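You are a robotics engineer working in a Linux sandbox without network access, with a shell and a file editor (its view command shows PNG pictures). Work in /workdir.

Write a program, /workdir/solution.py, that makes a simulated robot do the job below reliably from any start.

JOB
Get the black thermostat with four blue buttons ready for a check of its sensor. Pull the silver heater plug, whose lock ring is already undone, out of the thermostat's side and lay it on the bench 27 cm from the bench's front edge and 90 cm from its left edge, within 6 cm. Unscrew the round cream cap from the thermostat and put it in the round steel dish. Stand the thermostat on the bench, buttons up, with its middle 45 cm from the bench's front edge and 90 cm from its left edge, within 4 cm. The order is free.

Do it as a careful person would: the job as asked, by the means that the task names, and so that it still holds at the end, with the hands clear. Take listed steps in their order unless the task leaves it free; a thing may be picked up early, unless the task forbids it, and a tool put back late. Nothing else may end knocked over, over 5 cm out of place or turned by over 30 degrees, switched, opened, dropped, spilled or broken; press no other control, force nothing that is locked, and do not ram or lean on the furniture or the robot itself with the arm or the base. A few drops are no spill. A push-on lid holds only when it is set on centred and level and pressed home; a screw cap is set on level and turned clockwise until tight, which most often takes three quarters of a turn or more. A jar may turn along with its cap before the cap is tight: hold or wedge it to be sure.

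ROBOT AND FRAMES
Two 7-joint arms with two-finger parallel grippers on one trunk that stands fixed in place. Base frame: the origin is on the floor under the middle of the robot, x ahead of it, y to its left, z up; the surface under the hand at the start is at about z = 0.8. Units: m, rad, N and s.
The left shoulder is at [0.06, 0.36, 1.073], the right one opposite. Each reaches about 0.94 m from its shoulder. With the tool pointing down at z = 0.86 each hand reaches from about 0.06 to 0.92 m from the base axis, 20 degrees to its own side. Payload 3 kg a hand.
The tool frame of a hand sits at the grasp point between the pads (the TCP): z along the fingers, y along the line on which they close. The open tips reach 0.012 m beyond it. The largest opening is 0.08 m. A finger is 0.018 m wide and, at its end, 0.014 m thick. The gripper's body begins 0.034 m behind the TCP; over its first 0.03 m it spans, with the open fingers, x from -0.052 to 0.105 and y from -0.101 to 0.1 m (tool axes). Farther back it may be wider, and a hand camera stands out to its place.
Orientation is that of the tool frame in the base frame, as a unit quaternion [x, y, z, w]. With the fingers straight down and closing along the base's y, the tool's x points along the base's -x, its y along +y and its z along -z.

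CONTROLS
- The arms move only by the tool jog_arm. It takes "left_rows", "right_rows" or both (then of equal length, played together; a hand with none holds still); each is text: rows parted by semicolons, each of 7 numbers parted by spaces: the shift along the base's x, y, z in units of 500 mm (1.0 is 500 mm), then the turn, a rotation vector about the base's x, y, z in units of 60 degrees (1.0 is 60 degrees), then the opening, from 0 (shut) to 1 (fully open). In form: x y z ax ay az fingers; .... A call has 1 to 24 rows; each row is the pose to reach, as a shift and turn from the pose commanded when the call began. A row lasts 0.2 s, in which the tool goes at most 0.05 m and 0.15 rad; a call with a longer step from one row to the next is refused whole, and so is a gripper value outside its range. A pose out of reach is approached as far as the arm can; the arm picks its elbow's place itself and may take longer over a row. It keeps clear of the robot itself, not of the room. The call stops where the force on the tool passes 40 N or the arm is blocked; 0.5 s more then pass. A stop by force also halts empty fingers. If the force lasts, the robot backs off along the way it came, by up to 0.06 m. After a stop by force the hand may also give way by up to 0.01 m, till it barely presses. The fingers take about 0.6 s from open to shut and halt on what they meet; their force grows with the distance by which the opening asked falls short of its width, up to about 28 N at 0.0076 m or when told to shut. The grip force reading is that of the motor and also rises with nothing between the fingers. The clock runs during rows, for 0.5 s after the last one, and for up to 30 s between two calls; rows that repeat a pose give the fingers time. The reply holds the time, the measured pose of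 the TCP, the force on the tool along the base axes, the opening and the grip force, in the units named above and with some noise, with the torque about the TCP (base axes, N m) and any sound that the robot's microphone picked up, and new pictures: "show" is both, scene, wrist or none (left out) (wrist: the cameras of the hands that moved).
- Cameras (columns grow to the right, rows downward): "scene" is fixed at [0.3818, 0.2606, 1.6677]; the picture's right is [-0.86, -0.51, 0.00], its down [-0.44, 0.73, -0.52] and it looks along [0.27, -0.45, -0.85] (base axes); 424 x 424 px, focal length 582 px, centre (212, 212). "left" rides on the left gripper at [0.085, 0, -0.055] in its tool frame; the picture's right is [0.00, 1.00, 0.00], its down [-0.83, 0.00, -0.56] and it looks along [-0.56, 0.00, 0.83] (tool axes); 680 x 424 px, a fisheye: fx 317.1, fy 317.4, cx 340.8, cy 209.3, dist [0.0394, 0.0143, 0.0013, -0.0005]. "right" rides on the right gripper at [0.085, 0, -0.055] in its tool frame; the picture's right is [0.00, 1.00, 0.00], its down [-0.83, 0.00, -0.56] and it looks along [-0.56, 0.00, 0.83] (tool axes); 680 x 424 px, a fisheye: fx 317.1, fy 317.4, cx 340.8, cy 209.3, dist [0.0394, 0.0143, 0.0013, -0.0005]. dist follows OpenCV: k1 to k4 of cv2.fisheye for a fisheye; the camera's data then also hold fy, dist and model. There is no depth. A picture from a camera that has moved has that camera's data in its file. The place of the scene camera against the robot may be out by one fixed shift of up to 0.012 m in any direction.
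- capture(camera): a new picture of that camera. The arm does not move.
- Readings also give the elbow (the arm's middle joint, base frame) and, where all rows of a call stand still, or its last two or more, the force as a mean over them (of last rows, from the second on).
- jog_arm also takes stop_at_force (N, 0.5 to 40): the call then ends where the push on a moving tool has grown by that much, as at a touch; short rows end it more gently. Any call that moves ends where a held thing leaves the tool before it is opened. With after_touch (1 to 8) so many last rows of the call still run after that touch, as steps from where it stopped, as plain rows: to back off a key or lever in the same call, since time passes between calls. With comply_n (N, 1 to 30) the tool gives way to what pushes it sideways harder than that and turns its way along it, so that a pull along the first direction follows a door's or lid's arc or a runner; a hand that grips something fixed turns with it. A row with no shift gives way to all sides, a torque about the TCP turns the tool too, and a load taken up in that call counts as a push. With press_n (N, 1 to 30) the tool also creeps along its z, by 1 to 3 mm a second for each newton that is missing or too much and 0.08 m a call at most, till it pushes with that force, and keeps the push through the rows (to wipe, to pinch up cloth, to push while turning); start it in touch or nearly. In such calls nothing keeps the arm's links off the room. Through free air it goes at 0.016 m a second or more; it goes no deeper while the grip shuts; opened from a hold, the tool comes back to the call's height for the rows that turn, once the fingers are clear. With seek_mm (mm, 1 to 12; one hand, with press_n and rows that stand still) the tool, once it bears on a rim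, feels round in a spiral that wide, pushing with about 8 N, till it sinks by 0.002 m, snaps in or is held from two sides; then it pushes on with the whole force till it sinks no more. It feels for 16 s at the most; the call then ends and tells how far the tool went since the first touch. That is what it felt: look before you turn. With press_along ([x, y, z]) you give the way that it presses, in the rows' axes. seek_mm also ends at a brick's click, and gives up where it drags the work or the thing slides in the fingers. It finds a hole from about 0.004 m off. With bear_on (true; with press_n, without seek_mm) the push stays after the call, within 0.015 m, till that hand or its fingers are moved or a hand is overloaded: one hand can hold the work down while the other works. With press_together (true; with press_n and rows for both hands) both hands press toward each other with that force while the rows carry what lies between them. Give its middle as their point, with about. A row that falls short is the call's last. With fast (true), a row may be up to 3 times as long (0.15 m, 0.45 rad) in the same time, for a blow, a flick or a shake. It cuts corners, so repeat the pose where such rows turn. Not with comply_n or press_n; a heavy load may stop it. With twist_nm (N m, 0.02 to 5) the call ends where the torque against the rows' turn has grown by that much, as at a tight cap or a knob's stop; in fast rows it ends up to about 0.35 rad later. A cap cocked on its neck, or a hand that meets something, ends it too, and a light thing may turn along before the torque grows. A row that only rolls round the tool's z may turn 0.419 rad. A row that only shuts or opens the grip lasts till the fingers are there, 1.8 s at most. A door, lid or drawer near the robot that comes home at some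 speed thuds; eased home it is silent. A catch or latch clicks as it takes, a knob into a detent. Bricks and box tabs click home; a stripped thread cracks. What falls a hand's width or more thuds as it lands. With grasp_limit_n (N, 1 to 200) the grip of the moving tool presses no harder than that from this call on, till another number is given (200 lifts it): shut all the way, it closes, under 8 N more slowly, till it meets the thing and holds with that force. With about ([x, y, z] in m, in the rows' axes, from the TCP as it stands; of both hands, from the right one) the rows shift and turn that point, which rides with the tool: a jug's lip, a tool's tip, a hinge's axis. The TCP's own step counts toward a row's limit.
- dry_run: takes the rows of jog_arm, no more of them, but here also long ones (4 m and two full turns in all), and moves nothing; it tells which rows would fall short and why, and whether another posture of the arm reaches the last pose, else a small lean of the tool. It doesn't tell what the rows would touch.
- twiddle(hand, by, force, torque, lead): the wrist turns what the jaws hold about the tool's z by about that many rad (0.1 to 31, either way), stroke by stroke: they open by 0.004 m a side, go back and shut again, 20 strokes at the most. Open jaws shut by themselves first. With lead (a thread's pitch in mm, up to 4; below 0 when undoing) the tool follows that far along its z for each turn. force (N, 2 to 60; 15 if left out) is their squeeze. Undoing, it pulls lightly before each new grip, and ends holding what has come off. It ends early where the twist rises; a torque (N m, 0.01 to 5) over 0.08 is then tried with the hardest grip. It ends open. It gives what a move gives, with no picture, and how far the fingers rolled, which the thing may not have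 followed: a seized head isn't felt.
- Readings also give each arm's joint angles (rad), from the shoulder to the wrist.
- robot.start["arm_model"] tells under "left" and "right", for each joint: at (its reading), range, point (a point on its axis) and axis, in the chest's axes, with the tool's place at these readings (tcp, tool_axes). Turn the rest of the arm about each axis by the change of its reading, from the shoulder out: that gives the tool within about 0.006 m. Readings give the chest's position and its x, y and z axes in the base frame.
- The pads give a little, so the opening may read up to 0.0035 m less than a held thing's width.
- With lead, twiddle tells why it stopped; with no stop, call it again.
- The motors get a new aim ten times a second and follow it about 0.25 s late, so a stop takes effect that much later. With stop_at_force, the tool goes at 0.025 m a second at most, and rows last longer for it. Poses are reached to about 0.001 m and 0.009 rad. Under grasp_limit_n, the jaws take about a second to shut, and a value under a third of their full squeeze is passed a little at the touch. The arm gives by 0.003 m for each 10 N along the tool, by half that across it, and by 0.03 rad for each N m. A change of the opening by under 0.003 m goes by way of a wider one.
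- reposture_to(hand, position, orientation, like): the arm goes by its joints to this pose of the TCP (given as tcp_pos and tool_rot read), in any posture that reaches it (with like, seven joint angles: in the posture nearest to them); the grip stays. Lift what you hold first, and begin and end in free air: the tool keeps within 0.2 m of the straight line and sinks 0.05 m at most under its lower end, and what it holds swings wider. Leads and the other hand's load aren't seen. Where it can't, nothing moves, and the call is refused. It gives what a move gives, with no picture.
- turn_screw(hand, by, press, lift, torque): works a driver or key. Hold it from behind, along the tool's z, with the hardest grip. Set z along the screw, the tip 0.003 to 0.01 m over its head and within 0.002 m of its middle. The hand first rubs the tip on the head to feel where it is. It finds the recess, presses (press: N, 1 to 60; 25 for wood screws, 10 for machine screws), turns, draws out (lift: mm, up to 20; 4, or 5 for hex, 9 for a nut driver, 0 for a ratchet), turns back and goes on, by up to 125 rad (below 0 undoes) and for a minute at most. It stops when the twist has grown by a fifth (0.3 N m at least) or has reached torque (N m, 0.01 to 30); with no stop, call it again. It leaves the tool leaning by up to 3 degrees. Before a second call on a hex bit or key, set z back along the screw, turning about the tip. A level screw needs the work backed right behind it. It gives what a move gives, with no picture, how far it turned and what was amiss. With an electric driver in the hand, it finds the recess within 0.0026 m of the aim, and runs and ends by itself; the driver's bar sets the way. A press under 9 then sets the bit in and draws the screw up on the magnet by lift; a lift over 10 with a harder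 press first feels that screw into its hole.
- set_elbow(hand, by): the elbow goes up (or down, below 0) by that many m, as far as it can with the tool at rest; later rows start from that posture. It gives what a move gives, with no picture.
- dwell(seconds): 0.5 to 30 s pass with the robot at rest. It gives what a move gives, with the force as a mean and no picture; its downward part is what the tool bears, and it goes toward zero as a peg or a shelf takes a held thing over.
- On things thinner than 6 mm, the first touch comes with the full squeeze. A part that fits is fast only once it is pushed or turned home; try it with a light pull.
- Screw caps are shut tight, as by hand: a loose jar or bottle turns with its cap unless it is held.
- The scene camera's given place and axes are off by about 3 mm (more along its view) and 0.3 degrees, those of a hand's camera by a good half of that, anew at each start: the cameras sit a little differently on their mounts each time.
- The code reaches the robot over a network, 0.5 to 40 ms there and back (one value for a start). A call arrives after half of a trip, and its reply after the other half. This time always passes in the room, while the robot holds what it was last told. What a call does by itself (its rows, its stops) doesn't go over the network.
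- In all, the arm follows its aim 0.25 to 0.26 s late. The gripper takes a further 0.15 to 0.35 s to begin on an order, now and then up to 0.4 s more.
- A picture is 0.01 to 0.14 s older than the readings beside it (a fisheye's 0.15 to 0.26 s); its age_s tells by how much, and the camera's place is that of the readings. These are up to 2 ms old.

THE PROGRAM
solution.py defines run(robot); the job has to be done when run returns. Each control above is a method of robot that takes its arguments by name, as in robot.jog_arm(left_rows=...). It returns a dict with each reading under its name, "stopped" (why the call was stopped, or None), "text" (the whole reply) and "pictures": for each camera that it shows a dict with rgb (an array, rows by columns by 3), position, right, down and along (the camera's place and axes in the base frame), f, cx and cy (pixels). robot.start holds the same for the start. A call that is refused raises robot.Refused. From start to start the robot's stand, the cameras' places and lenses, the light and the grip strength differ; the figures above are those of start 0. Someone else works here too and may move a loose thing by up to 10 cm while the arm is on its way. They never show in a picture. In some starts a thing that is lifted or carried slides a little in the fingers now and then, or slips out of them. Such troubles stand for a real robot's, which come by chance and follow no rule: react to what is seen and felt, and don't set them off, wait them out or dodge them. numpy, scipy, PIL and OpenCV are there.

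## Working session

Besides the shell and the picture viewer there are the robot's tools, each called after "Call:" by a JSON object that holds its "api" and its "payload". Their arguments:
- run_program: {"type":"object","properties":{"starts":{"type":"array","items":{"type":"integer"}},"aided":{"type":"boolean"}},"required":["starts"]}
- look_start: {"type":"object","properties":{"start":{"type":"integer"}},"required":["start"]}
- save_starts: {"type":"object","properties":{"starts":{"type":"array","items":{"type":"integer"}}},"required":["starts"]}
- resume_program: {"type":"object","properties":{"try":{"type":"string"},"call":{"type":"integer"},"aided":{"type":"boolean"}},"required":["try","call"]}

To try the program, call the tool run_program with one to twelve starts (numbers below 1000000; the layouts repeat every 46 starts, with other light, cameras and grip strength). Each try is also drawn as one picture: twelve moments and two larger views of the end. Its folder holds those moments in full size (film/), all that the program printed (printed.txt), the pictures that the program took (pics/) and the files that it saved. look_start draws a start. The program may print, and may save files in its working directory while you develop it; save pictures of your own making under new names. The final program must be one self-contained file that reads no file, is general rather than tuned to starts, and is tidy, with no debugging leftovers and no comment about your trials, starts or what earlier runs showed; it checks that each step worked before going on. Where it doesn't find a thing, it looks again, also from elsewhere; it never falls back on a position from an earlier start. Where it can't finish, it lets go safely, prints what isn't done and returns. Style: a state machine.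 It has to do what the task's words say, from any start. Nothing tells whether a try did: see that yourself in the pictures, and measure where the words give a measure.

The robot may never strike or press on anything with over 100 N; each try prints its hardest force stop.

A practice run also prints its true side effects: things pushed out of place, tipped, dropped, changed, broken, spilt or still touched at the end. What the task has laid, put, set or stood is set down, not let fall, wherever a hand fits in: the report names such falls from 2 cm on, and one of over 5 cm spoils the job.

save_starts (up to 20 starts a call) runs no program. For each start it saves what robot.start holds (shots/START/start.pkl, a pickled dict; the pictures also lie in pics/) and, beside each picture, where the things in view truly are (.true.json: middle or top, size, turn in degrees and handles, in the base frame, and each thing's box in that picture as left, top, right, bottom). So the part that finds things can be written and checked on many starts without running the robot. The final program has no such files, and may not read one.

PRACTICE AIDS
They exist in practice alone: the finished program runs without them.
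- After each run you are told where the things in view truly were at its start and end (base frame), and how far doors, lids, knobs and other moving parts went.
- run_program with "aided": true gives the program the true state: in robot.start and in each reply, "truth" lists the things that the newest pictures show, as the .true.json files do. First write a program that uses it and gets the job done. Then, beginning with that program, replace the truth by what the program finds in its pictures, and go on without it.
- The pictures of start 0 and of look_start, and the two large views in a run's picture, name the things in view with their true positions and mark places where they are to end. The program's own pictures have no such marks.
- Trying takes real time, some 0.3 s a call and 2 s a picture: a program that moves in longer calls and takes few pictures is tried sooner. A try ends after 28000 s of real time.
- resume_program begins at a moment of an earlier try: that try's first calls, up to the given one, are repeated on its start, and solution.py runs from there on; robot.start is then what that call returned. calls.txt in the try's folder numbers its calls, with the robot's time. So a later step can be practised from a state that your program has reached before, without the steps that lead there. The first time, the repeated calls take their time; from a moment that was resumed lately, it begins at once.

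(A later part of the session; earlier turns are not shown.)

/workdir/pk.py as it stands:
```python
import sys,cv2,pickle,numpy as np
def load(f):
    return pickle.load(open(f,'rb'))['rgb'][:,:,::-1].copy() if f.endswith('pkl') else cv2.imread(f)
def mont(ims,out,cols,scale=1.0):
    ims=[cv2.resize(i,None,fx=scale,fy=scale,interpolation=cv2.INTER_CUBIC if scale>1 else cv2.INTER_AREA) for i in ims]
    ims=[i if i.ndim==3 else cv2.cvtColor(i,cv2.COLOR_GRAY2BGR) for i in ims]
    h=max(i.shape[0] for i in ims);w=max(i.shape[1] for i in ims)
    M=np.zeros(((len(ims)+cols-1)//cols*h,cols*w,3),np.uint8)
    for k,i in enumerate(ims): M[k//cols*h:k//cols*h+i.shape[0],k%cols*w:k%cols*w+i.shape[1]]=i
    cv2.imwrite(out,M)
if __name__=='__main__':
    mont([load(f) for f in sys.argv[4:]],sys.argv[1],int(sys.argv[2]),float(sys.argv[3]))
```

Call:
{"api": "resume_program", "payload": {"try": "runs/025_start0", "call": 75, "aided": true}}

```text
start 0: the program ran to its end; ended at 190 s after 66 calls; force stops 1, the hardest at 40 N; side effects: thermostat tipped; thermostat is still touched; picture: runs/029_start0/film.png
truly, at the start (base frame, m): heater plug middle [0.664, -0.013, 0.832], turned 104.0 degrees; sensor housing middle [0.712, 0.051, 0.829], slid to 0.0 (shut 0.0, open 0.0); thermostat middle [0.67, 0.05, 0.828], turned -90.0 degrees; nut middle [0.448, 0.268, 0.818], turned -70.0 degrees; nut middle [0.458, 0.236, 0.818], turned -40.0 degrees; steel parts dish middle [0.44, 0.25, 0.821], turned -90.0 degrees; nut middle [0.422, 0.242, 0.818], turned -90.0 degrees; fan lock ring middle [0.615, -0.225, 0.808], turned to 360.0 degrees (shut 0.0, open 360.0); fan plug middle [0.616, -0.236, 0.807], turned 11.0 degrees; aa battery middle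 [0.987, -0.186, 1.092], turned 0.0 degrees; heater lock ring middle [0.664, -0.002, 0.832], turned to 360.0 degrees (shut 0.0, open 360.0); nut middle [0.976, -0.187, 1.016], turned -7.0 degrees; aa battery middle [0.995, -0.206, 1.092], turned 0.0 degrees; heater lead middle [0.645, 0.122, 0.805]; unit button middle [0.865, -0.12, 0.858], slid to -0.0 (shut 0.0, open 0.002); washer middle [0.976, -0.284, 1.013], turned -7.0 degrees
truly, at the end (base frame, m): heater plug middle [0.572, 0.021, 0.842], turned -62.0 degrees; sensor housing middle [0.645, 0.01, 0.872], slid to -0.0 (shut 0.0, open 0.0); thermostat middle [0.632, 0.039, 0.846], turned -156.0 degrees; work bench top [0.7, 0.05, 0.8], turned -90.0 degrees; sensor cap middle [0.499, -0.121, 0.808], turned 17.0 degrees; supply lead middle [0.668, 0.017, 0.81]; heater lock ring middle [0.582, 0.025, 0.843], turned to 360.0 degrees (shut 0.0, open 360.0); heater lead middle [0.61, 0.153, 0.806]; fan lock ring middle [0.615, -0.225, 0.808], turned to 360.0 degrees (shut 0.0, open 360.0); fan plug middle [0.616, -0.236, 0.807], turned 11.0 degrees; unit button middle [0.865, -0.12, 0.858], slid to -0.0 (shut 0.0, open 0.002); room thermometer middle [0.871, -0.121, 0.829], turned -102.0 degrees; steel parts dish middle [0.44, 0.25, 0.821], turned -90.0 degrees; fan lead middle [0.732, -0.432, 0.802]; relay board middle [0.915, -0.225, 0.808], turned -76.0 degrees; solder reel middle [1.04, -0.095, 0.811], turned 156.0 degrees
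truly, parts that move: sensor housing slides from 0 (shut) to 0 (open) mm: 0 at the start, 0 to 0 on the way, -0 at the end; fan lock ring turns from 0 (shut) to 360 (open) degrees: 360 at the start, 360 to 360 on the way, 360 at the end; heater lock ring turns from 0 (shut) to 360 (open) degrees: 360 at the start, 360 to 360 on the way, 360 at the end; unit button slides from 0 (shut) to 2 (open) mm: -0 at the start, -0 to -0 on the way, -0 at the end; output socket slides from 0 (shut) to 0 (open) mm: 0 at the start, 0 to 0 on the way, 0 at the end
   freed True
8 0 o 0.0455 in tool [ 2.9 -0.2  4.6] 0 15.0 free o 0.0596 in tool [ 2.   1.  26.6] 0 15.0
8 4 o 0.0461 in tool [ 1.8 -0.5  5. ] 0 15.0 free o 0.0602 in tool [ 0.5 -0.8 24.1] 0 15.0
8 8 o 0.0461 in tool [1.8 0.2 5.1] 0 14.0 free o 0.0602 in tool [ 2.8  0.6 24.8] 0 14.0
8 12 o 0.0463 in tool [3.1 0.4 5.6] 0 14.0 free o 0.0605 in tool [ 0.9  0.7 24.7] 0 14.0
14 0 o 0.0454 in tool [1.4 0.1 4.3] 0 15.0 free o 0.0593 in tool [ 0.6  1.6 25.2] 0 15.0
14 4 o 0.0456 in tool [1.7 0.5 4.4] 1 15.0 free o 0.0598 in tool [ 0.9  1.4 22.8] 0 15.0
14 8 o 0.0461 in tool [ 1.3 -0.1  4.2] 0 14.0 free o 0.0604 in tool [ 0.9 -0.2 24.5] 0 14.0
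14 12 o 0.046 in tool [0.3 0.  4.9] 0 14.0 free o 0.0604 in tool [-1.2 -0.6 24.5] 0 14.0
20 0 o 0.045 in tool [0.  0.4 5.4] 0 14.0 STUCK o 0.0601 in tool [-0.8 -6.9  6.1] 2 14.0
   freed True
]), R), settle=1)
    ~~~~~~~~~~^^^^^^^^^^^^^^^^^^^^^^^^^^^^^^^^^^^^^^^^^^^^^^
  File "solution.py", line 351, in move
    raise Trouble(f"the {self.side} hand didn't get there: {why}")
<run_path>.Trouble: the right hand didn't get there: stopped in row 2 (right hand): the force on the tool passed its limit at 40 N (the readings are from after the stop); the commanded pose is now the measured one
```

```bash
cd /workdir && ls -t dev | head -30; for f in dev/e8.py dev/e9.py dev/e10.py dev/e11.py; do echo "== $f"; cat $f | head -60; done; for r in 013 014 015 016 017 018 019 020 021 022 023 024; do echo "== $r"; cat runs/${r}*/printed.txt | head -30 | cut -c1-170; done 2>/dev/null | head -230
```

```text
x2.py
x1.py
harness.py
t_bench.py
t_case.py
r1.py
e11.py
e10.py
e9.py
e8.py
e7.py
e6.py
e5.py
lib0.py
ik.py
e4.py
e3.py
e2.py
cam.py
e1.py
== dev/e8.py
def run(robot):
    b=Bot(robot); b.snap('scene'); b.snap('right')
    b.grip['right']=0.75
    Z=[0,0,1]
    def tilted(edge,yaw,beta):
        T2=rot(Z,yaw)@rot([0,1,0],-beta); return np.array(edge)-T2@[-0.0345,0,0],T2
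    c2,T2=tilted([0.63,0.05,0.8025],-68,38)
    cap=lambda X:c2+T2@[X,0.001,0.029]; ax=T2[:,0]
    def rep(tag):
        l=b.last; t=b.truth
        print(tag,'F',np.round(T2.T@l['right_force'],1),'M',np.round(T2.T@l['right_moment'],2),l['right_opening'],'p',np.round(1000*T2.T@(b.pos('right')-cap(0)),1),'c',np.round(1000*T2.T@(b.cmd['right'][0]-cap(0)),1),'cap',np.round(1000*T2.T@(np.array(t['sensor cap']['centre'])-t['thermostat']['centre'])),t['sensor cap']['yaw'],t['sensor cap']['tilt'])
    def side():
        F=np.array(b.last['right_force']); return F-ax*(F@ax)
    def step(d=0,roll=0,hold=3):
        s=side(); s=s*0.0003 if np.linalg.norm(s)>0.8 else 0*s
        b.go('right',b.cmd['right'][0]+ax*d+s,rot(ax,roll)@b.cmd['right'][1],hold=hold)
    rep('start')
    b.fingers('right',0); step(); rep('shut')
    for k in range(4):
        step(0.0001,16); rep('turn')
    for k in range(9):
        step(0.0015); rep('pull')
        if np.dot(b.last['right_force'],ax)<-12: break
    b.snap('right','c2'); b.snap('left','c3'); rep('off')
== dev/e9.py
def run(robot):
    b=Bot(robot); b.snap('scene'); b.snap('right')
    b.grip['right']=0.75
    Z=[0,0,1]
    def tilted(edge,yaw,beta):
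        T2=rot(Z,yaw)@rot([0,1,0],-beta); return np.array(edge)-T2@[-0.0345,0,0],T2
    c2,T2=tilted([0.63,0.05,0.8025],-68,38)
    cap=lambda X:c2+T2@[X,0.001,0.029]; ax=T2[:,0]
    l0=b.pos('left')
    def rep(tag):
        l=b.last; t=b.truth
        print(tag,'F',np.round(T2.T@l['right_force'],1),'M',np.round(T2.T@l['right_moment'],2),l['right_opening'],'p',np.round(1000*T2.T@(b.pos('right')-cap(0)),1),'L',np.round(1000*T2.T@(b.pos('left')-l0),1),'cap',np.round(1000*T2.T@(np.array(t['sensor cap']['centre'])-t['thermostat']['centre'])),t['sensor cap']['yaw'],t['sensor cap']['tilt'])
    def side():
        F=np.array(b.last['right_force']); return F-ax*(F@ax)
    def step(d=0,roll=0,hold=3,lat=None):
        s=side(); s=s*0.0003 if np.linalg.norm(s)>0.8 else 0*s
        if lat is not None: s=T2@[0,*lat]
        b.go('right',b.cmd['right'][0]+ax*d+s,rot(ax,roll)@b.cmd['right'][1],hold=hold)
    b.fingers('right',0)
    step(0.0004,64); rep('turn')
    step(0.002); rep('pull')
    for lat in ((0.003,0),(-0.006,0),(0.003,0.003),(0,-0.006),(0,0.003)):
        step(lat=lat); rep('lat')
    step(0.004); rep('pull')
    for r in (-20,-20,-20,20,20,20):
        step(0,r); rep(f'roll{r}')
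    for k in range(9):
        step(0.003); rep('pull')
        if np.dot(b.last['right_force'],ax)<-20: break
    b.snap('right','c2'); b.snap('left','c3'); rep('off')
== dev/e10.py
def run(robot):
    b=Bot(robot); b.snap('scene'); b.snap('right')
    b.grip['right']=0.75
    Z=[0,0,1]
    def tilted(edge,yaw,beta):
        T2=rot(Z,yaw)@rot([0,1,0],-beta); return np.array(edge)-T2@[-0.0345,0,0],T2
    c2,T2=tilted([0.63,0.05,0.8025],-68,38)
    cap=lambda X:c2+T2@[X,0.001,0.029]; ax=T2[:,0]
    l0=b.pos('left')
    def rep(tag):
        l=b.last; t=b.truth
        print(tag,'F',np.round(T2.T@l['right_force'],1),'M',np.round(T2.T@l['right_moment'],2),l['right_opening'],'p',np.round(1000*T2.T@(b.pos('right')-cap(0)),1),'L',np.round(1000*T2.T@(b.pos('left')-t['thermostat']['centre']),1),'cap',np.round(1000*T2.T@(np.array(t['sensor cap']['centre'])-t['thermostat']['centre'])),t['sensor cap']['yaw'],t['sensor cap']['tilt'])
    def side():
        F=np.array(b.last['right_force']); return F-ax*(F@ax)
    def step(d=0,roll=0,hold=3,lat=None):
        s=side(); s=s*0.0003 if np.linalg.norm(s)>0.8 else 0*s
        if lat is not None: s=T2@[0,*lat]
        b.go('right',b.cmd['right'][0]+ax*d+s,rot(ax,roll)@b.cmd['right'][1],hold=hold)
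    b.fingers('right',0); rep('shut')
    b.fingers('left',0.95); b.go('left',b.cmd['left'][0]+T2@[0,0.006,0.002],hold=2); b.fingers('left',0); step(); rep('regrip')
    step(0.0004,64); rep('turn')
    for k in range(6):
        step(0.002); rep('pull')
        if np.dot(b.last['right_force'],ax)<-10: break
    b.snap('right','c2'); b.snap('left','c3'); rep('off')
== dev/e11.py
def run(robot):
    b=Bot(robot); b.snap('scene'); b.snap('right')
    b.grip['right']=0.75
    Z=[0,0,1]
    def tilted(edge,yaw,beta):
        T2=rot(Z,yaw)@rot([0,1,0],-beta); return np.array(edge)-T2@[-0.0345,0,0],T2
    c2,T2=tilted([0.63,0.05,0.8025],-68,38)
    cap=lambda X:c2+T2@[X,0.001,0.029]; ax=T2[:,0]
    l0=b.pos('left'); R0=b.R('right')
    def rep(tag):
        l=b.last; t=b.truth
        print(tag,'F',np.round(T2.T@l['right_force'],1),'M',np.round(T2.T@l['right_moment'],2),l['right_opening'],'p',np.round(1000*T2.T@(b.pos('right')-cap(0)),1),'r',np.round(np.degrees(Rot.from_matrix(b.R('right')@R0.T).as_rotvec()@ax)),'L',np.round(1000*(b.pos('left')-l0)@ax,1),'cap',np.round(1000*T2.T@(np.array(t['sensor cap']['centre'])-t['thermostat']['centre'])),t['sensor cap']['yaw'],t['sensor cap']['tilt'],*[x for x in l['text'].split('\n') if 'sound' in x or 'hear' in x])
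    def side():
        F=np.array(b.last['right_force']); return F-ax*(F@ax)
    def step(d=0,roll=0,hold=3,lat=None,**kw):
        s=side(); s=s*0.0003 if np.linalg.norm(s)>0.8 else 0*s
        if lat is not None: s=T2@[0,*lat]
        b.go('right',b.cmd['right'][0]+ax*d+s,rot(ax,roll)@b.cmd['right'][1],hold=hold,**kw)
    if MODE=='A':
        for k in range(4):
            b.fingers('right',0); step(0.0004,64); rep('turn')
            if k<3: b.fingers('right',0.75); step(0,-64,hold=1,lat=(0,0)); rep('back')
        for k in range(6):
            step(0.003); rep('pull')
    if MODE=='B':
        b.fingers('right',0); step(0.0004,64); rep('turn')
        step(0.025); rep('pull')
    if MODE=='E':
        step(0.005); b.fingers('right',0); step(0.0004,64); rep('turn')
        for k in range(7):
            step(0.002); rep('pull')
    if MODE=='F':
        b.fingers('right',0,grasp_limit_n=8); step(0.0004,64); rep('turn')
        for k in range(7):
            step(0.002); rep('pull')
    if MODE=='G':
        b.fingers('right',0); step(0.0004,64); rep('turn')
        step(0.008); rep('pull')
        x=0.008
        for k in range(12):
            w=[T2[:,1],T2[:,2],-T2[:,1],-T2[:,2]][k%4]
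            R=b.cmd['right'][1]
            b.go('right',None,rot(w,5)@R,hold=2); rep(f'tilt{k%4}')
            b.go('right',None,R,hold=1)
            if np.dot(b.last['right_force'],ax)>-2: break
            if k%4==3: step(0.004); x+=0.004; rep('pull')
        else:
            return
        step(0.004); x+=0.004; rep('out'); b.snap('left','c4')
        while x>-0.004:
            step(-0.002); x-=0.002; rep('in')
            if np.dot(b.last['right_force'],ax)>6: break
        for k in range(6):
            step(0.002); rep('out')
    if MODE[0]=='H':
        n=int(MODE[1])
        for k in range(n):
            b.fingers('right',0); step(0.0004,64 if k<n-1 else int(MODE[2:])); rep('turn')
            if k<n-1: b.fingers('right',0.75); step(0,-64,hold=1,lat=(0,0))
        for pull in (0.008,0.004,0.004,0.004):
== 013
start F [-0.4  0.2  0. ] M [ 0.01 -0.04 -0.01] 0.0601 p [58.1  2.  -2.4] cap [57.  1.  1.] 5.0 52
shut F [ 0.1 -0.1  0.4] M [0.   0.03 0.04] 0.0455 p [58.1  2.2 -1.7] cap [57.  1.  1.] 5.0 52
tension F [-6.5  3.9 -4.6] M [-0.01 -0.09 -0.06] 0.0455 p [60.8 -0.3 -0.7] cap [57.  0.  1.] 5.0 52
turn10 F [-5.4  3.  -3. ] M [-0.   -0.09 -0.05] 0.0455 p [60.4  0.  -0.6] cap [57.  0.  1.] 15.0 52
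turn25 F [-3.1  2.3 -3.4] M [-0.06 -0.07 -0.04] 0.0455 p [61.7  0.2 -0.4] cap [59.  1.  1.] 24.0 52
turn42 F [-2.6  2.6 -5.7] M [-0.31 -0.04 -0.02] 0.0455 p [62.5 -0.9 -2.1] cap [60.  1.  1.] 27.0 52
turn60 F [-3.   3.2 -4.8] M [-0.18 -0.07 -0.  ] 0.0455 p [63.3  0.1 -1.1] cap [59.  1.  2.] 29.0 52
back F [-0.9 -0.2 -0.2] M [-0.04  0.01  0.01] 0.0604 p [58.8 -0.6  1.3] cap [59.  1.  2.] 29.0 52
shut F [ 2.3  1.  -2. ] M [-0.01 -0.    0.02] 0.0458 p [58.6 -0.6  0.2] cap [60.  1.  1.] 29.0 52
tension F [-7.   1.2 -6.2] M [-0.02 -0.    0.04] 0.0458 p [61.3 -0.5  0.1] cap [59.  1.  2.] 29.0 52
turn10 F [-5.9 -2.7 -6.1] M [-0.19 -0.01  0.06] 0.0454 p [61.7 -0.7 -1. ] cap [60.  2.  2.] 32.0 52
turn25 F [-5.8 -0.6 -9.1] M [-0.33 -0.02  0.01] 0.0454 p [62.8 -0.2 -1.5] cap [61.  1.  2.] 35.0 51
turn42 F [ -4.8   0.9 -11.8] M [-0.45 -0.1   0.02] 0.0456 p [63.8  0.7 -3. ] cap [61.  2.  3.] 44.0 51
turn60 F [ -4.6   0.9 -17.9] M [-0.47 -0.19 -0.01] 0.0448 p [64.2  0.1 -6.1] cap [61.  1.  4.] 50.0 50
back F [-0.9 -0.1  0. ] M [ 0.03  0.01 -0.04] 0.0598 p [59.5 -0.1 -0. ] cap [61.  6.  8.] -1.0 45
shut F [ 0.8 -0.6  2.3] M [ 0.    0.01 -0.  ] 0.0458 p [59.7  0.1  0.5] cap [61.  3.  2.] -8.0 47
tension F [0.6 0.1 0.5] M [ 0.01  0.01 -0.01] 0.0458 p [64.8 -0.2  0.3] cap [66.  3.  2.] -8.0 47
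turn10 F [-0.2  0.1 -0.7] M [ 0.02 -0.06 -0.03] 0.0458 p [65.1  0.1  1.3] cap [66.  4.  4.] 4.0 46
turn25 F [ 0.1 -0.1 -0.8] M [-0.    0.01  0.  ] 0.0458 p [64.7 -1.3  0.1] cap [66.  2.  4.] 14.0 46
turn42 F [ 0.2  1.2 -1.9] M [ 0.   -0.   -0.01] 0.0458 p [64.8 -0.3  0.3] cap [66.  2.  5.] 25.0 46
turn60 F [-0.5  0.6 -0.7] M [-0.    0.01 -0.02] 0.0458 p [65.2  0.1 -0.4] cap [66.  2.  5.] 36.0 46
pull F [-1.   0.5 -0.5] M [ 0.03 -0.    0.02] 0.0458 p [68.  -0.2  0.4] cap [68.  1.  6.] 36.0 46
pull F [ 0.   0.9 -0. ] M [0.01 0.02 0.02] 0.0458 p [71.5 -0.2  0.3] cap [72.  1.  6.] 36.0 46
pull F [ 0.2 -0.6  0.3] M [-0.02  0.01 -0.01] 0.0458 p [75.3  0.3  1.6] cap [76.  1.  8.] 36.0 46
pull F [-0.1 -0.  -1. ] M [-0.01  0.02 -0.02] 0.0458 p [80.4  0.7  0.6] cap [81.  2.  6.] 36.0 46
off F [-0.   0.  -0.4] M [ 0.01 -0.    0.  ] 0.0458 p [110.4  -0.3   1. ] cap [111.   1.   7.] 36.0 46
== 014
start F [-0.4  0.2  0. ] M [ 0.01 -0.04 -0.01] 0.0601 p [58.1  2.  -2.4] c [58.1  2.  -2.4] cap [57.  1.  1.] 5.0 52
shut F [-0.1  0.1 -0.4] M [-0.   -0.01  0.03] 0.0455 p [58.1  2.2 -1.7] c [58.1  2.  -2.4] cap [57.  1.  1.] 5.0 52
turn F [ 1.5 -0.3  1.2] M [-0.03  0.04 -0.04] 0.0455 p [58.5  2.6 -1.5] c [58.2  2.  -2.4] cap [57.  1.  0.] 16.0 52
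turn F [-0.5  0.2  0.4] M [ 0.02 -0.04 -0.  ] 0.0455 p [58.6  1.7 -1.6] c [58.3  2.  -2. ] cap [57.  1.  1.] 26.0 52
turn F [ 0.5 -0.1  1. ] M [-0.05 -0.04 -0.01] 0.0455 p [59.1  1.1 -1.1] c [58.4  2.  -2. ] cap [57.  1.  1.] 36.0 52
turn F [-0.4 -0.  -0.7] M [-0.03  0.01 -0.06] 0.0455 p [59.2  1.6 -0.5] c [58.5  1.9 -1.7] cap [58.  1.  2.] 48.0 52
pull F [-0.7  0.1 -2.1] M [-0.01  0.02 -0.03] 0.0455 p [60.3  1.8 -0.6] c [60.   1.9 -1.7] cap [59.  1.  1.] 48.0 52
pull F [0.1 0.7 0.8] M [ 0.02 -0.01  0.02] 0.0455 p [60.5  1.7 -1. ] c [61.5  2.  -2.3] cap [59.  2.  1.] 48.0 52
pull F [-3.5 -1.2  0.1] M [ 0.01 -0.01 -0.01] 0.0455 p [61.3  2.2 -1.1] c [63.   2.2 -2.1] cap [60.  1.  0.] 48.0 52
pull F [-5.8  1.5 -0.4] M [ 0.01  0.01 -0.02] 0.0455 p [62.4  1.1 -0.9] c [64.5  1.8 -2.1] cap [60.  2.  1.] 48.0 52
pull F [-6.9  0.7 -0. ] M [0.02 0.04 0.04] 0.0455 p [63.2  1.5 -0.9] c [66.   2.3 -2.2] cap [60.  1.  0.] 48.0 52
pull F [-7.7 -0.4 -0.5] M [ 0.02  0.02 -0.01] 0.0455 p [64.   1.6 -0.9] c [67.5  2.3 -2.2] cap [60.  1.  1.] 48.0 52
pull F [-9.8  0.5  0.9] M [ 0.01  0.01 -0.01] 0.0455 p [64.9  0.9 -0.9] c [69.   2.3 -2.2] cap [61.  1.  2.] 48.0 52
pull F [-9.7 -0.9  0.5] M [-0.02  0.02  0.04] 0.0455 p [65.8  1.6 -0.8] c [70.5  2.4 -1.9] cap [60.  2.  1.] 48.0 52
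pull F [-10.5   2.4  -0.8] M [ 0.02 -0.01 -0.03] 0.0455 p [66.8  0.9 -0.9] c [72.   2.1 -1.8] cap [61.  2.  2.] 48.0 52
off F [-10.5   2.4  -0.8] M [ 0.02 -0.01 -0.03] 0.0455 p [66.8  0.9 -0.9] c [72.   2.1 -1.8] cap [61.  2.  2.] 48.0 52
== 015
turn F [-0.6 -1.   1.3] M [-0.01  0.01 -0.  ] 0.0455 p [59.6  2.3 -1.4] L [ 0.   0.4 -0. ] cap [58.  1.  0.] 47.0 52
pull F [-0.3 -1.   0.8] M [0.04 0.   0.07] 0.0455 p [60.9  2.2 -1.1] L [ 0.1  0.2 -0.2] cap [59.  1.  1.] 47.0 52
lat F [ 0.1 -4.5  1.5] M [0.04 0.04 0.02] 0.0455 p [60.3  4.4 -1.1] L [-0.5  2.2  0.2] cap [59.  2.  1.] 48.0 52
lat F [-1.1  1.3  1.4] M [-0.02 -0.02 -0.02] 0.0455 p [61.4  0.2 -1.8] L [ 1.  -1.2 -0.8] cap [60.  2.  0.] 47.0 52
lat F [-0.8  0.1 -3. ] M [ 0.01 -0.06  0.02] 0.0455 p [60.7  2.3  0.2] L [0.3 0.7 0.8] cap [60.  1.  1.] 47.0 52
lat F [-0.8 -1.4  3.2] M [-0.    0.04  0.04] 0.0455 p [61.   2.1 -1.7] L [ 0.6  0.2 -0.5] cap [60.  1.  0.] 47.0 52
lat F [-0.3 -1.1  0.7] M [ 0.    0.01 -0.02] 0.0455 p [60.7  1.9 -1.1] L [ 0.2  0.2 -0. ] cap [59.  2.  1.] 47.0 52
pull F [-3.4 -0.1 -0.3] M [-0.   -0.05 -0.04] 0.0455 p [61.7  1.4 -1. ] L [ 1.2 -0.1 -0.2] cap [60.  2.  2.] 47.0 52
roll-20 F [-3.6 -5.4  3.9] M [0.26 0.04 0.05] 0.0458 p [61.9 -0.3  1.6] L [ 0.5  1.4 -1.2] cap [60.  2.  0.] 37.0 53
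roll-20 F [-2.7 -2.6  3. ] M [ 0.25  0.09 -0.  ] 0.0451 p [62.5 -1.   2.2] L [ 0.1  0.8 -1.3] cap [60.  2.  0.] 35.0 52
roll-20 F [-3.4 -2.7  6.7] M [0.24 0.12 0.  ] 0.0456 p [63.2 -1.2  4.6] L [ 0.3 -0.4 -2.4] cap [61.  2. -1.] 28.0 52
roll20 F [-3.8  1.7 -4.8] M [-0.17 -0.05 -0.02] 0.0456 p [63.7 -1.4  1.6] L [ 0.9 -0.2  0.9] cap [60.  1.  1.] 36.0 52
roll20 F [-3.2  1.6 -7.6] M [-0.29 -0.11 -0.02] 0.0456 p [65.  -0.7 -1.8] L [1.4 0.7 2.4] cap [61.  1.  2.] 44.0 52
roll20 F [-2.3  3.4 -4.4] M [-0.13 -0.03 -0.03] 0.0456 p [65.9  0.3 -1.4] L [ 1.6 -0.1  1.9] cap [60.  2.  1.] 46.0 52
pull F [-5.7  2.  -2.4] M [-0.   -0.05  0.  ] 0.0456 p [66.6  0.2 -2.4] L [ 2.1 -0.3  1.4] cap [60.  1.  1.] 46.0 52
pull F [-6.2  1.8 -2. ] M [ 0.03 -0.01 -0.02] 0.0456 p [67.4  0.  -2.8] L [ 3.  -0.7  1. ] cap [60.  1.  1.] 46.0 52
pull F [-0.4 -0.  -0.2] M [-0.04 -0.01 -0.03] 0.0456 p [76.8  1.5 -2.2] L [1.  0.5 1.3] cap [72.  1.  2.] 45.0 53
pull F [ 0.3 -0.4  0.3] M [ 0.01 -0.01  0.03] 0.0456 p [77.4  1.3 -3.4] L [1.2 0.5 1.4] cap [72.  1.  1.] 45.0 53
pull F [-0.5 -0.1  0.1] M [0.03 0.02 0.  ] 0.0456 p [80.4  0.8 -2.9] L [1.2 0.5 1.4] cap [75.  1.  1.] 45.0 53
pull F [-0.1 -0.   0.3] M [ 0.   -0.01  0.02] 0.0456 p [83.3  1.4 -3.4] L [1.2 0.5 1.4] cap [79.  1.  1.] 45.0 53
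pull F [-0.1  0.1  0.6] M [-0.02 -0.02 -0.02] 0.0456 p [86.2  0.6 -3.9] L [1.1 0.5 1.4] cap [81.  0.  0.] 45.0 53
pull F [0.1 0.5 0. ] M [ 0.05 -0.03 -0.01] 0.0456 p [89.1  0.1 -3.5] L [1.1 0.5 1.4] cap [84.  0.  0.] 45.0 53
pull F [ 0.1 -0.1 -0.5] M [ 0.02 -0.01 -0.03] 0.0456 p [91.8  0.9 -3.3] L [1.1 0.5 1.4] cap [87.  1.  1.] 45.0 53
off F [ 0.1 -0.1 -0.5] M [ 0.02 -0.01 -0.03] 0.0456 p [91.8  0.9 -3.3] L [1.1 0.5 1.4] cap [87.  1.  1.] 45.0 53
== 016
shut F [ 0.1 -0.1  0.4] M [0.   0.03 0.04] 0.0455 p [58.1  2.2 -1.7] L [-0.6 37.3 18.9] cap [57.  1.  1.] 5.0 52
regrip F [-0.3 -0.1 -0.4] M [-0.07  0.01 -0.02] 0.0455 p [58.1  2.3 -1.8] L [-0.5 43.2 20.7] cap [57.  1.  0.] 5.0 52
turn F [ 0.3  0.1 -0.1] M [-0.01 -0.    0.02] 0.0455 p [59.7  1.5 -1.4] L [-0.5 43.  20.6] cap [58.  1.  0.] 48.0 52
pull F [-1.7  2.2 -0.7] M [ 0.05 -0.    0.01] 0.0455 p [60.8  1.6 -1.2] L [-0.4 43.  20.7] cap [59.  2.  1.] 48.0 52
pull F [-3.  -0.2 -0.4] M [-0.02  0.02  0.  ] 0.0455 p [61.2  2.1 -1.6] L [-0.3 42.4 20.5] cap [60.  1.  0.] 48.0 52
pull F [-4.9  0.3 -1.1] M [ 0.04  0.02 -0.02] 0.0455 p [62.   2.3 -1.1] L [-0.6 43.  21.4] cap [60.  2.  2.] 48.0 52
pull F [-6.1  0.3 -1.1] M [0.   0.01 0.04] 0.0455 p [63.2  2.  -1.5] L [-1.1 42.8 21.1] cap [59.  2.  1.] 48.0 52
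pull F [-8.1 -0.2  0.4] M [-0.    0.04  0.  ] 0.0455 p [64.2  1.9 -1.9] L [-0.5 42.6 20.5] cap [60.  2.  0.] 48.0 52
pull F [-9.4  0.6 -0.3] M [-0.02  0.03  0.01] 0.0455 p [65.5  2.1 -1.3] L [-1.  43.  20.6] cap [60.  2.  1.] 48.0 52
off F [-9.4  0.6 -0.3] M [-0.02  0.03  0.01] 0.0455 p [65.5  2.1 -1.3] L [-1.  43.  20.6] cap [60.  2.  1.] 48.0 52
== 017
turn F [-0.5 -1.5  0.6] M [-0.    0.01  0.  ] 0.0455 p [59.3  2.7 -1.3] r 64.0 L -0.1 cap [58.  1.  0.] 47.0 52
back F [ 0.1  0.6 -0.2] M [-0.01  0.05 -0.03] 0.0603 p [58.8  2.6 -0.8] r 0.0 L 0.0 cap [57.  1.  0.] 47.0 52
turn F [-0.  -0.4  0.5] M [-0.02 -0.01  0.  ] 0.046 p [59.6  2.  -0.7] r 64.0 L -0.1 cap [57.  1.  1.] 129.0 52
back F [-0.2 -0.2  0.2] M [-0.    0.    0.01] 0.0598 p [59.8  2.2 -1.5] r 0.0 L -0.1 cap [57.  1.  0.] 129.0 52
turn F [ 2.5 -0.5  2.5] M [ 0.    0.02 -0.04] 0.0453 p [60.2  2.3 -1.2] r 64.0 L -0.2 cap [57.  1.  0.] -167.0 52
back F [-0.5  0.3  1. ] M [ 0.01  0.01 -0.01] 0.0603 p [60.3  2.3 -1.4] r 0.0 L -0.1 cap [57.  1.  0.] -167.0 52
turn F [ 0.1 -0.7  2.9] M [ 0.05 -0.03 -0.02] 0.0459 p [60.1  1.8 -1.7] r 64.0 L 0.1 cap [58.  2. -1.] -122.0 52
pull F [-1.7 -0.7  2. ] M [-0.03  0.03 -0.04] 0.0459 p [62.1  1.5 -1.3] r 64.0 L 0.4 cap [60.  2.  0.] -122.0 52
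pull F [-7.1  0.9  0.9] M [ 0.01  0.   -0.03] 0.0459 p [63.4  1.6 -1.2] r 64.0 L 1.8 cap [60.  2.  1.] -122.0 52
pull F [-7.9  0.7  1.1] M [ 0.   -0.03 -0.01] 0.0459 p [65.   0.9 -1.2] r 64.0 L 2.8 cap [60.  2.  1.] -122.0 52
pull F [-10.    1.4   0.1] M [-0.02 -0.01  0.  ] 0.0459 p [66.1  1.1 -0.6] r 64.0 L 3.6 cap [60.  1.  1.] -122.0 52
pull F [-12.5   1.6  -1.3] M [-0.01 -0.01  0.01] 0.0459 p [68.1  0.9 -0.3] r 64.0 L 4.7 cap [60.  2.  1.] -122.0 52
pull F [-3.6 -1.  -1.6] M [ 0.01  0.06 -0.1 ] 0.0459 p [70.1  1.4 -0.7] r 64.0 L 5.0 cap [62.  2.  1.] -123.0 52
off F [-3.6 -1.  -1.6] M [ 0.01  0.06 -0.1 ] 0.0459 p [70.1  1.4 -0.7] r 64.0 L 5.0 cap [70.  2.  1.] -123.0 52
== 018
turn F [-0.5 -1.5  0.6] M [-0.    0.01  0.  ] 0.0455 p [59.3  2.7 -1.3] r 64.0 L -0.1 cap [58.  1.  0.] 47.0 52
pull F [-21.7   1.2   0.1] M [-0.02 -0.   -0.04] 0.0452 p [71.6 -0.  -0.1] r 64.0 L 9.4 cap [60.  2.  2.] 48.0 51
off F [-21.7   1.2   0.1] M [-0.02 -0.   -0.04] 0.0452 p [71.6 -0.  -0.1] r 64.0 L 9.4 cap [60.  2.  2.] 48.0 51
== 019
time: 137.3 left_tcp_pos: [0.665, 0.0649, 0.8596] left_tool_rot: [0.915, 0.098, -0.166, 0.353] left_force: [0.1, 0.9, -0.9] left_mean force: [0.25, 0.17, -0.39] left_mome
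tw F [ 0.1  0.1 -0.1] M [-0.    0.03  0.03] 0.0697 p [59.3  1.7 -2. ] r 57.0 L 0.2 cap [57.  1.  0.] 42.0 52
time: 154.3 left_tcp_pos: [0.665, 0.0653, 0.86] left_tool_rot: [0.914, 0.099, -0.167, 0.355] left_force: [-0.1, -0.4, 1.0] left_mean force: [0.56, -0.39, 1.95] left_momen
tw F [-0.1 -0.1 -0.1] M [0.01 0.   0.02] 0.0698 p [62.4  2.5 -1.8] r 77.0 L 0.2 cap [59.  1.  1.] 78.0 52
time: 169.7 left_tcp_pos: [0.665, 0.0654, 0.8601] left_tool_rot: [0.915, 0.099, -0.168, 0.354] left_force: [1.0, 0.1, 2.4] left_mean force: [1.31, 0.4, 1.61] left_moment:
tw F [-0.5 -0.6 -0.1] M [0.01 0.   0.01] 0.0692 p [65.9  2.8 -0.9] r 77.0 L 0.2 cap [59.  1.  1.] 160.0 53
off F [-0.5 -0.6 -0.1] M [0.01 0.   0.01] 0.0692 p [65.9  2.8 -0.9] r 77.0 L 0.2 cap [59.  1.  1.] 160.0 53
== 020
turn F [ 0.7  0.2 -0.5] M [0.04 0.   0.06] 0.0452 p [63.4  2.2 -0.3] r 64.0 L -0.0 cap [57.  1.  1.] 47.0 52 []
pull F [ 0.3 -2.2  0.5] M [-0.03 -0.   -0.  ] 0.0452 p [65.2  2.7 -0.3] r 64.0 L 0.0 cap [59.  1.  1.] 47.0 52 []
pull F [-4.1 -2.1  0. ] M [0.01 0.01 0.04] 0.0452 p [66.3  1.9 -0.5] r 64.0 L 0.6 cap [59.  2.  1.] 47.0 52 []
pull F [-5.2  0.6 -1.3] M [-0.02 -0.01 -0.03] 0.0452 p [67.2  1.1 -0.8] r 64.0 L 1.9 cap [59.  1.  1.] 47.0 52 []
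pull F [-6.6  1.1 -0.4] M [-0.01  0.   -0.02] 0.0452 p [68.3  0.8 -0.6] r 64.0 L 2.5 cap [60.  1.  1.] 47.0 52 []
pull F [-7.3  1.1 -0.5] M [-0.02 -0.01  0.  ] 0.0452 p [69.2  0.7 -0.4] r 64.0 L 2.7 cap [60.  1.  1.] 47.0 52 []
pull F [-8.8  1.3 -0.4] M [-0.02 -0.   -0.04] 0.0452 p [70.1  0.7 -0.5] r 64.0 L 3.1 cap [60.  2.  1.] 47.0 52 []
pull F [-10.4   0.4  -0.1] M [ 0.04  0.02 -0.05] 0.0452 p [71.   1.1 -0.3] r 64.0 L 4.2 cap [60.  2.  1.] 47.0 52 []
off F [-10.4   0.4  -0.1] M [ 0.04  0.02 -0.05] 0.0452 p [71.   1.1 -0.3] r 64.0 L 4.2 cap [60.  2.  1.] 47.0 52 []
== 021
turn F [0.1 0.4 0.4] M [-0.02  0.01  0.  ] 0.046 p [59.5  2.2 -1.3] r 64.0 L 0.0 cap [58.  2.  0.] 47.0 52 []
pull F [-2.3 -2.1  0.5] M [ 0.03 -0.01 -0.02] 0.046 p [60.7  2.5 -1.1] r 64.0 L 0.1 cap [59.  1.  1.] 47.0 52 []
pull F [-3.5 -1.8 -0.1] M [-0.03  0.   -0.03] 0.046 p [61.4  1.9 -1.3] r 64.0 L 0.9 cap [60.  1.  0.] 47.0 52 []
pull F [-5.4 -0.7  0.4] M [-0.01  0.   -0.  ] 0.046 p [62.6  1.4 -1.2] r 64.0 L 1.7 cap [60.  2.  0.] 47.0 52 []
pull F [-6.9  0.9 -0.7] M [0.03 0.02 0.03] 0.046 p [63.6  1.5 -0.9] r 64.0 L 2.2 cap [59.  1.  2.] 47.0 52 []
pull F [-8.1  0.6 -0.5] M [-0.01 -0.03 -0.01] 0.046 p [64.5  1.  -0.8] r 64.0 L 2.9 cap [60.  2.  2.] 47.0 52 []
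pull F [-9.5  0.5  0.2] M [ 0.01  0.02 -0.02] 0.046 p [65.5  0.6 -0.7] r 64.0 L 3.4 cap [60.  2.  1.] 47.0 52 []
pull F [-10.2   0.7  -0.9] M [-0.01  0.03 -0.02] 0.046 p [66.1  1.  -0.5] r 64.0 L 3.6 cap [61.  1.  2.] 47.0 52 []
off F [-10.2   0.7  -0.9] M [-0.01  0.03 -0.02] 0.046 p [66.1  1.  -0.5] r 64.0 L 3.6 cap [61.  1.  2.] 47.0 52 []
== 022
turn F [-0.5 -1.5  0.6] M [-0.    0.01  0.  ] 0.0455 p [59.3  2.7 -1.3] r 64.0 L -0.1 cap [58.  1.  0.] 47.0 52
pull F [-6.5 -0.7  1. ] M [-0.02 -0.02 -0.03] 0.0455 p [63.5  1.1 -1.3] r 64.0 L 2.5 cap [60.  2.  0.] 48.0 52
tilt0 F [-5.6 -0.5 -0. ] M [ 0.08 -0.07 -0.14] 0.0453 p [63.7  1.9 -1.8] r 64.0 L 1.9 cap [59.  2.  1.] 47.0 54
tilt1 F [-4.6  0.8  0.9] M [ 0.02 -0.07 -0.16] 0.0451 p [64.   1.7 -1.5] r 64.0 L 2.1 cap [60.  2.  0.] 47.0 53
tilt2 F [-3.6 -0.8  1.5] M [0.03 0.1  0.14] 0.0451 p [64.2  1.1 -1.2] r 64.0 L 1.7 cap [60.  2.  1.] 46.0 51
tilt3 F [-2.1 -2.1  2.8] M [ 0.03 -0.02 -0.21] 0.0451 p [64.1  1.1 -1.2] r 64.0 L 1.0 cap [61.  0.  1.] 45.0 51
out F [ 0.3  0.1 -0.2] M [ 0.    0.03 -0.04] 0.045 p [70.8  1.3 -1.6] r 64.0 L 0.1 cap [68.  1.  0.] 47.0 51
in F [0.5 0.1 0.2] M [ 0.01  0.01 -0.01] 0.045 p [69.5  1.5 -1.6] r 64.0 L 0.1 cap [67.  1.  0.] 47.0 51
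in F [-0.3  0.5 -0.7] M [ 0.01 -0.01  0.  ] 0.045 p [68.4  2.5 -1.8] r 64.0 L 0.1 cap [65.  3. -0.] 47.0 51
in F [-1.8  0.3  0.4] M [-0.    0.01 -0.02] 0.045 p [65.9  1.7 -1.6] r 64.0 L 0.1 cap [63.  2.  0.] 47.0 51
in F [ 3.7  0.2 -0.2] M [ 0.02  0.03 -0.07] 0.045 p [64.9  2.1 -2.5] r 64.0 L -0.2 cap [62.  1. -2.] 47.0 51
in F [ 4.6  1.  -1.1] M [ 0.    0.07 -0.08] 0.045 p [63.9  1.9 -2.4] r 64.0 L -0.7 cap [61.  1. -1.] 45.0 53
in F [ 5.7 -1.   0.8] M [ 0.02  0.06 -0.04] 0.045 p [63.4  2.4 -2.2] r 64.0 L -1.2 cap [62.  1. -3.] 45.0 53
in F [9.3 0.  0.6] M [ 0.02  0.02 -0.03] 0.045 p [62.9  2.6 -2. ] r 64.0 L -1.6 cap [61.  2. -2.] 45.0 53
out F [ 6.8 -0.2  0.2] M [-0.03  0.04 -0.04] 0.045 p [62.9  2.5 -2.1] r 64.0 L -1.5 cap [61.  2. -2.] 45.0 53
out F [3.9 1.5 0.1] M [-0.02  0.03 -0.07] 0.045 p [63.1  1.7 -2.4] r 64.0 L -1.0 cap [61.  0. -2.] 45.0 53
out F [ 1.4 -0.5 -0.6] M [-0.02  0.    0.02] 0.045 p [63.8  1.8 -2.5] r 64.0 L -0.5 cap [62.  2. -1.] 45.0 53
out F [0.3 0.5 0. ] M [-0.02  0.03 -0.02] 0.045 p [65.1  0.8 -2.2] r 64.0 L -0.0 cap [63.  0. -1.] 45.0 53
out F [-0.9 -0.3  0.2] M [-0.02  0.01 -0.03] 0.045 p [67.3  1.6 -1.4] r 64.0 L 0.0 cap [64.  1.  1.] 45.0 53
out F [-0.3  0.3 -0.4] M [0.02 0.02 0.02] 0.045 p [69.6  1.4 -2.1] r 64.0 L 0.0 cap [67.  1.  0.] 45.0 53
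off F [-0.3  0.3 -0.4] M [0.02 0.02 0.02] 0.045 p [69.6  1.4 -2.1] r 64.0 L 0.0 cap [67.  1.  0.] 45.0 53
== 023
turn F [-0.6 -1.   1.3] M [-0.01  0.01 -0.  ] 0.0455 p [59.6  2.3 -1.4] r 64.0 L 0.0 cap [58.  1.  0.] 47.0 52
rock F [ 0.7 -0.3 -0. ] M [-0.02 -0.02 -0.02] 0.0447 p [67.7  2.1 -1.9] r 64.0 L -0.1 cap [62.  2. -0.] 46.0 52
rock F [-0.3 -0.4 -0.5] M [-0.04  0.   -0.03] 0.0447 p [69.6  1.4 -1.8] r 64.0 L -0.0 cap [64.  1. -1.] 46.0 52
rock F [ 0.2  0.  -0.1] M [-0.01 -0.    0.02] 0.0447 p [75.6  2.6 -1. ] r 64.0 L -0.1 cap [69.  2.  2.] 46.0 52
rock F [ 1.1  0.2 -0.3] M [-0.02  0.05  0.  ] 0.0447 p [79.9  1.8 -1.3] r 64.0 L -0.1 cap [74.  1.  1.] 46.0 52
time: 150.1
left_tcp_pos: [0.665, 0.0653, 0.8596]
left_tool_rot: [0.915, 0.098, -0.166, 0.354]
left_force: [0.8, 0.1, -0.8]
left_mean force: [0.24, 0.28, -0.65]
left_moment: [0.05, -0.01, -0.01]
left_opening: 0.0692
left_grasp_force: 36.1
left_joint angles: [-0.506, 1.056, 0.976, 1.705, -0.019, 0.806, -2.73]
left_elbow: [0.3526, 0.4452, 1.1883]
right_tcp_pos: [0.66, -0.0167, 0.8948]
right_tool_rot: [-0.583, 0.684, 0.416, 0.138]
right_force: [0.6, -0.9, 0.5]
right_mean force: [-0.06, -0.4, -0.32]
right_moment: [0.04, 0.03, -0.01]
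right_opening: 0.0447
right_grasp_force: 33.9
right_joint angles: [0.094, 0.747, 0.293, 1.58, 0.824, 1.086, -1.587]
right_elbow: [0.3265, -0.3097, 1.2526]
right joints allow a turn about the tool's z of: [3.665, -2.967]
chest position: [-0.0001, 0.0001, 1.0728]
chest axes: [[1.0, 0.0, 0.0], [0.0, 1.0, 0.0], [0.0, 0.0, 1.0]]
off F [ 1.1  0.2 -0.3] M [-0.02  0.05  0.  ] 0.0447 p [79.9  1.8 -1.3] r 64.0 L -0.1 cap [74.  1.  1.] 46.0 52
== 024
turn F [-0.5 -1.5  0.6] M [-0.    0.01  0.  ] 0.0455 p [59.3  2.7 -1.3] r 64.0 L -0.1 cap [58.  1.  0.] 47.0 52
turn F [ 0.1 -0.1  0. ] M [-0.02 -0.01  0.  ] 0.046 p [59.2  2.1 -0.4] r 35.0 L -0.0 cap [57.  1.  1.] 84.0 52
rock F [-4.1  0.7  1.7] M [-0.    0.03 -0.02] 0.046 p [66.2  1.4 -1.4] r 35.0 L 1.1 cap [61.  1.  0.] 86.0 51
rock F [ 0.1  0.3 -0.8] M [0.02 0.03 0.01] 0.046 p [72.2  3.  -1.8] r 35.0 L 0.2 cap [68.  2.  0.] 86.0 51
rock F [-0.1  0.3 -0.3] M [ 0.01  0.03 -0.03] 0.046 p [75.1  2.3 -1.9] r 35.0 L 0.1 cap [70.  1. -0.] 86.0 51
rock F [0.1 0.2 0.9] M [-0.01  0.03  0.01] 0.046 p [79.8  2.  -1.3] r 35.0 L 0.1 cap [75.  1.  1.] 86.0 51
off F [0.1 0.2 0.9] M [-0.01  0.03  0.01] 0.046 p [79.8  2.  -1.3] r 35.0 L 0.1 cap [75.  1.  1.] 86.0 51
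```

```bash
cd /workdir && head -60 runs/025_start1/log.txt | cut -c1-170; python pk.py v/a.png 2 1.0 runs/025_start1/p014*.pkl runs/025_start1/p020*.pkl runs/025_start1/p026*.pkl runs/025_start0/p020*.pkl runs/025_start0/p026*.pkl runs/025_start2/p020*.pkl
```

```text
      TRUE 0.0 heater plug [0.714, -0.063, 0.832] 104.0 90
      TRUE 0.0 thermostat [0.72, 0.0, 0.828] -90.0 0
      TRUE 0.0 steel parts dish [0.49, 0.2, 0.821] -90.0 0
      TRUE 0.0 sensor cap [0.775, 0.001, 0.829] -90.0 90
  .1 1.4 survey r p=[0.4489, -0.3499, 1.1188] F=[1.0, 0.1, 0.1] o=0.0802,0.0801
  .2 3.2 survey l p=[0.4511, 0.4003, 1.1226] F=[-0.55, 1.12, 0.02] o=0.0802,0.0801
  .4 5.7 survey l p=[0.5392, 0.6206, 1.0604] F=[0.32, 0.4, -0.02] o=0.0802,0.0801
  .6 7.4 survey l p=[0.4693, 0.7212, 1.1612] F=[-0.55, 0.45, 0.55] o=0.0802,0.0801
   find_bench (array([0.358, 0.848, 0.8  ]), 0.0)
   find_dish [0.459  0.2225 0.8   ]
   find_case (array([0.7192, 0.0032, 0.8   ]), 0.1)
  .9 13.4 grip_case/locate_case l p=[0.7084, 0.0008, 0.9684] F=[0.53, -0.47, -0.04] o=0.0802,0.0801
   find_case (array([ 0.7165, -0.0006,  0.8   ]), 0.1)
  .11 17.3 grip_case/locate_case l p=[0.7214, 0.0141, 0.9692] F=[0.1, -0.11, -0.2] o=0.0802,0.0801
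   find_case (array([0.7171, 0.0023, 0.8   ]), 0.1)
  .13 19.4 grip_case l p=[0.7172, 0.0508, 0.9198] F=[-0.27, -0.06, 0.16] o=0.0802,0.0801
   find_case (array([0.7169, 0.005 , 0.8   ]), -0.1)
  .15 20.5 grip_case l p=[0.7173, 0.0541, 0.8706] F=[-0.3, 0.4, 0.8] o=0.0802,0.0801
  .16 22.4 grip_case l p=[0.7165, 0.0405, 0.8447] F=[0.5, -0.6, -0.2] o=0.0802,0.0801
  .17 24.0 grip_case l p=[0.7166, 0.0407, 0.8449] F=[-0.25, 0.25, 1.59] o=0.0692,0.0801
  .18 24.8 present/carry_case l p=[0.717, 0.0398, 0.8451] F=[0.4, -1.1, -1.5] o=0.0692,0.0801
      TRUE 27.3 heater plug [0.586, -0.017, 0.833] 107.0 90
      TRUE 27.3 thermostat [0.642, 0.011, 0.828] -148.0 0
      TRUE 27.3 sensor cap [0.672, -0.035, 0.829] -148.0 90
  .19 27.3 present/carry_case l p=[0.6792, 0.0326, 0.8472] F=[-0.2, -0.2, 0.3] o=0.0703,0.0801
      TRUE 29.0 heater plug [0.582, -0.012, 0.836] -54.0 90
      TRUE 29.0 thermostat [0.637, 0.019, 0.833] -145.0 9
      TRUE 29.0 sensor cap [0.669, -0.025, 0.842] -145.0 81
  .21 29.0 present/carry_case l p=[0.6734, 0.0465, 0.8551] F=[0.3, 1.1, -0.5] o=0.0715,0.0801
      TRUE 30.1 heater plug [0.581, -0.002, 0.844] -55.0 89
      TRUE 30.1 thermostat [0.635, 0.03, 0.842] -143.0 28
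      TRUE 30.1 sensor cap [0.665, -0.008, 0.869] -143.0 62
  .22 30.1 present/carry_case l p=[0.6675, 0.0647, 0.8605] F=[0.0, 0.3, 2.8] o=0.0714,0.0801
  .24 32.7 unscrew r p=[0.6945, -0.1043, 0.9709] F=[-1.1, -0.1, 0.9] o=0.0714,0.0801
  .25 34.0 unscrew r p=[0.6696, -0.0466, 0.9185] F=[-0.21, 0.42, -0.52] o=0.0714,0.0601
  .27 35.0 unscrew r p=[0.6572, -0.0141, 0.8919] F=[0.3, 1.1, 0.2] o=0.0714,0.0601
   STOP 28 36.1 unscrew stopped in row 1 (right hand): the force on the tool changed by as much as was asked; the commanded pose now lies on the row's line, as far along 
  .28 36.1 unscrew r p=[0.6569, -0.0126, 0.8896] F=[0.2, -1.9, 0.2] o=0.0713,0.0601
Traceback (most recent call last):
  File "solution.py", line 648, in run
    try: _run(SPY[0])
         ~~~~^^^^^^^^
  File "solution.py", line 598, in run
    Job(robot).run()
    ~~~~~~~~~~~~~~^^
  File "solution.py", line 420, in run
    state = state()
  File "solution.py", line 498, in unscrew
    right.move(on_axis(0, STROKE[0]), stop_at_force=6, settle=1)
    ~~~~~~~~~~^^^^^^^^^^^^^^^^^^^^^^^^^^^^^^^^^^^^^^^^^^^^^^^^^^
  File "solution.py", line 351, in move
    raise Trouble(f"the {self.side} hand didn't get there: {why}")
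<run_path>.Trouble: the right hand didn't get there: stopped in row 1 (right hand): the force on the tool changed by as much as was asked; the commanded pose now lies on 
```

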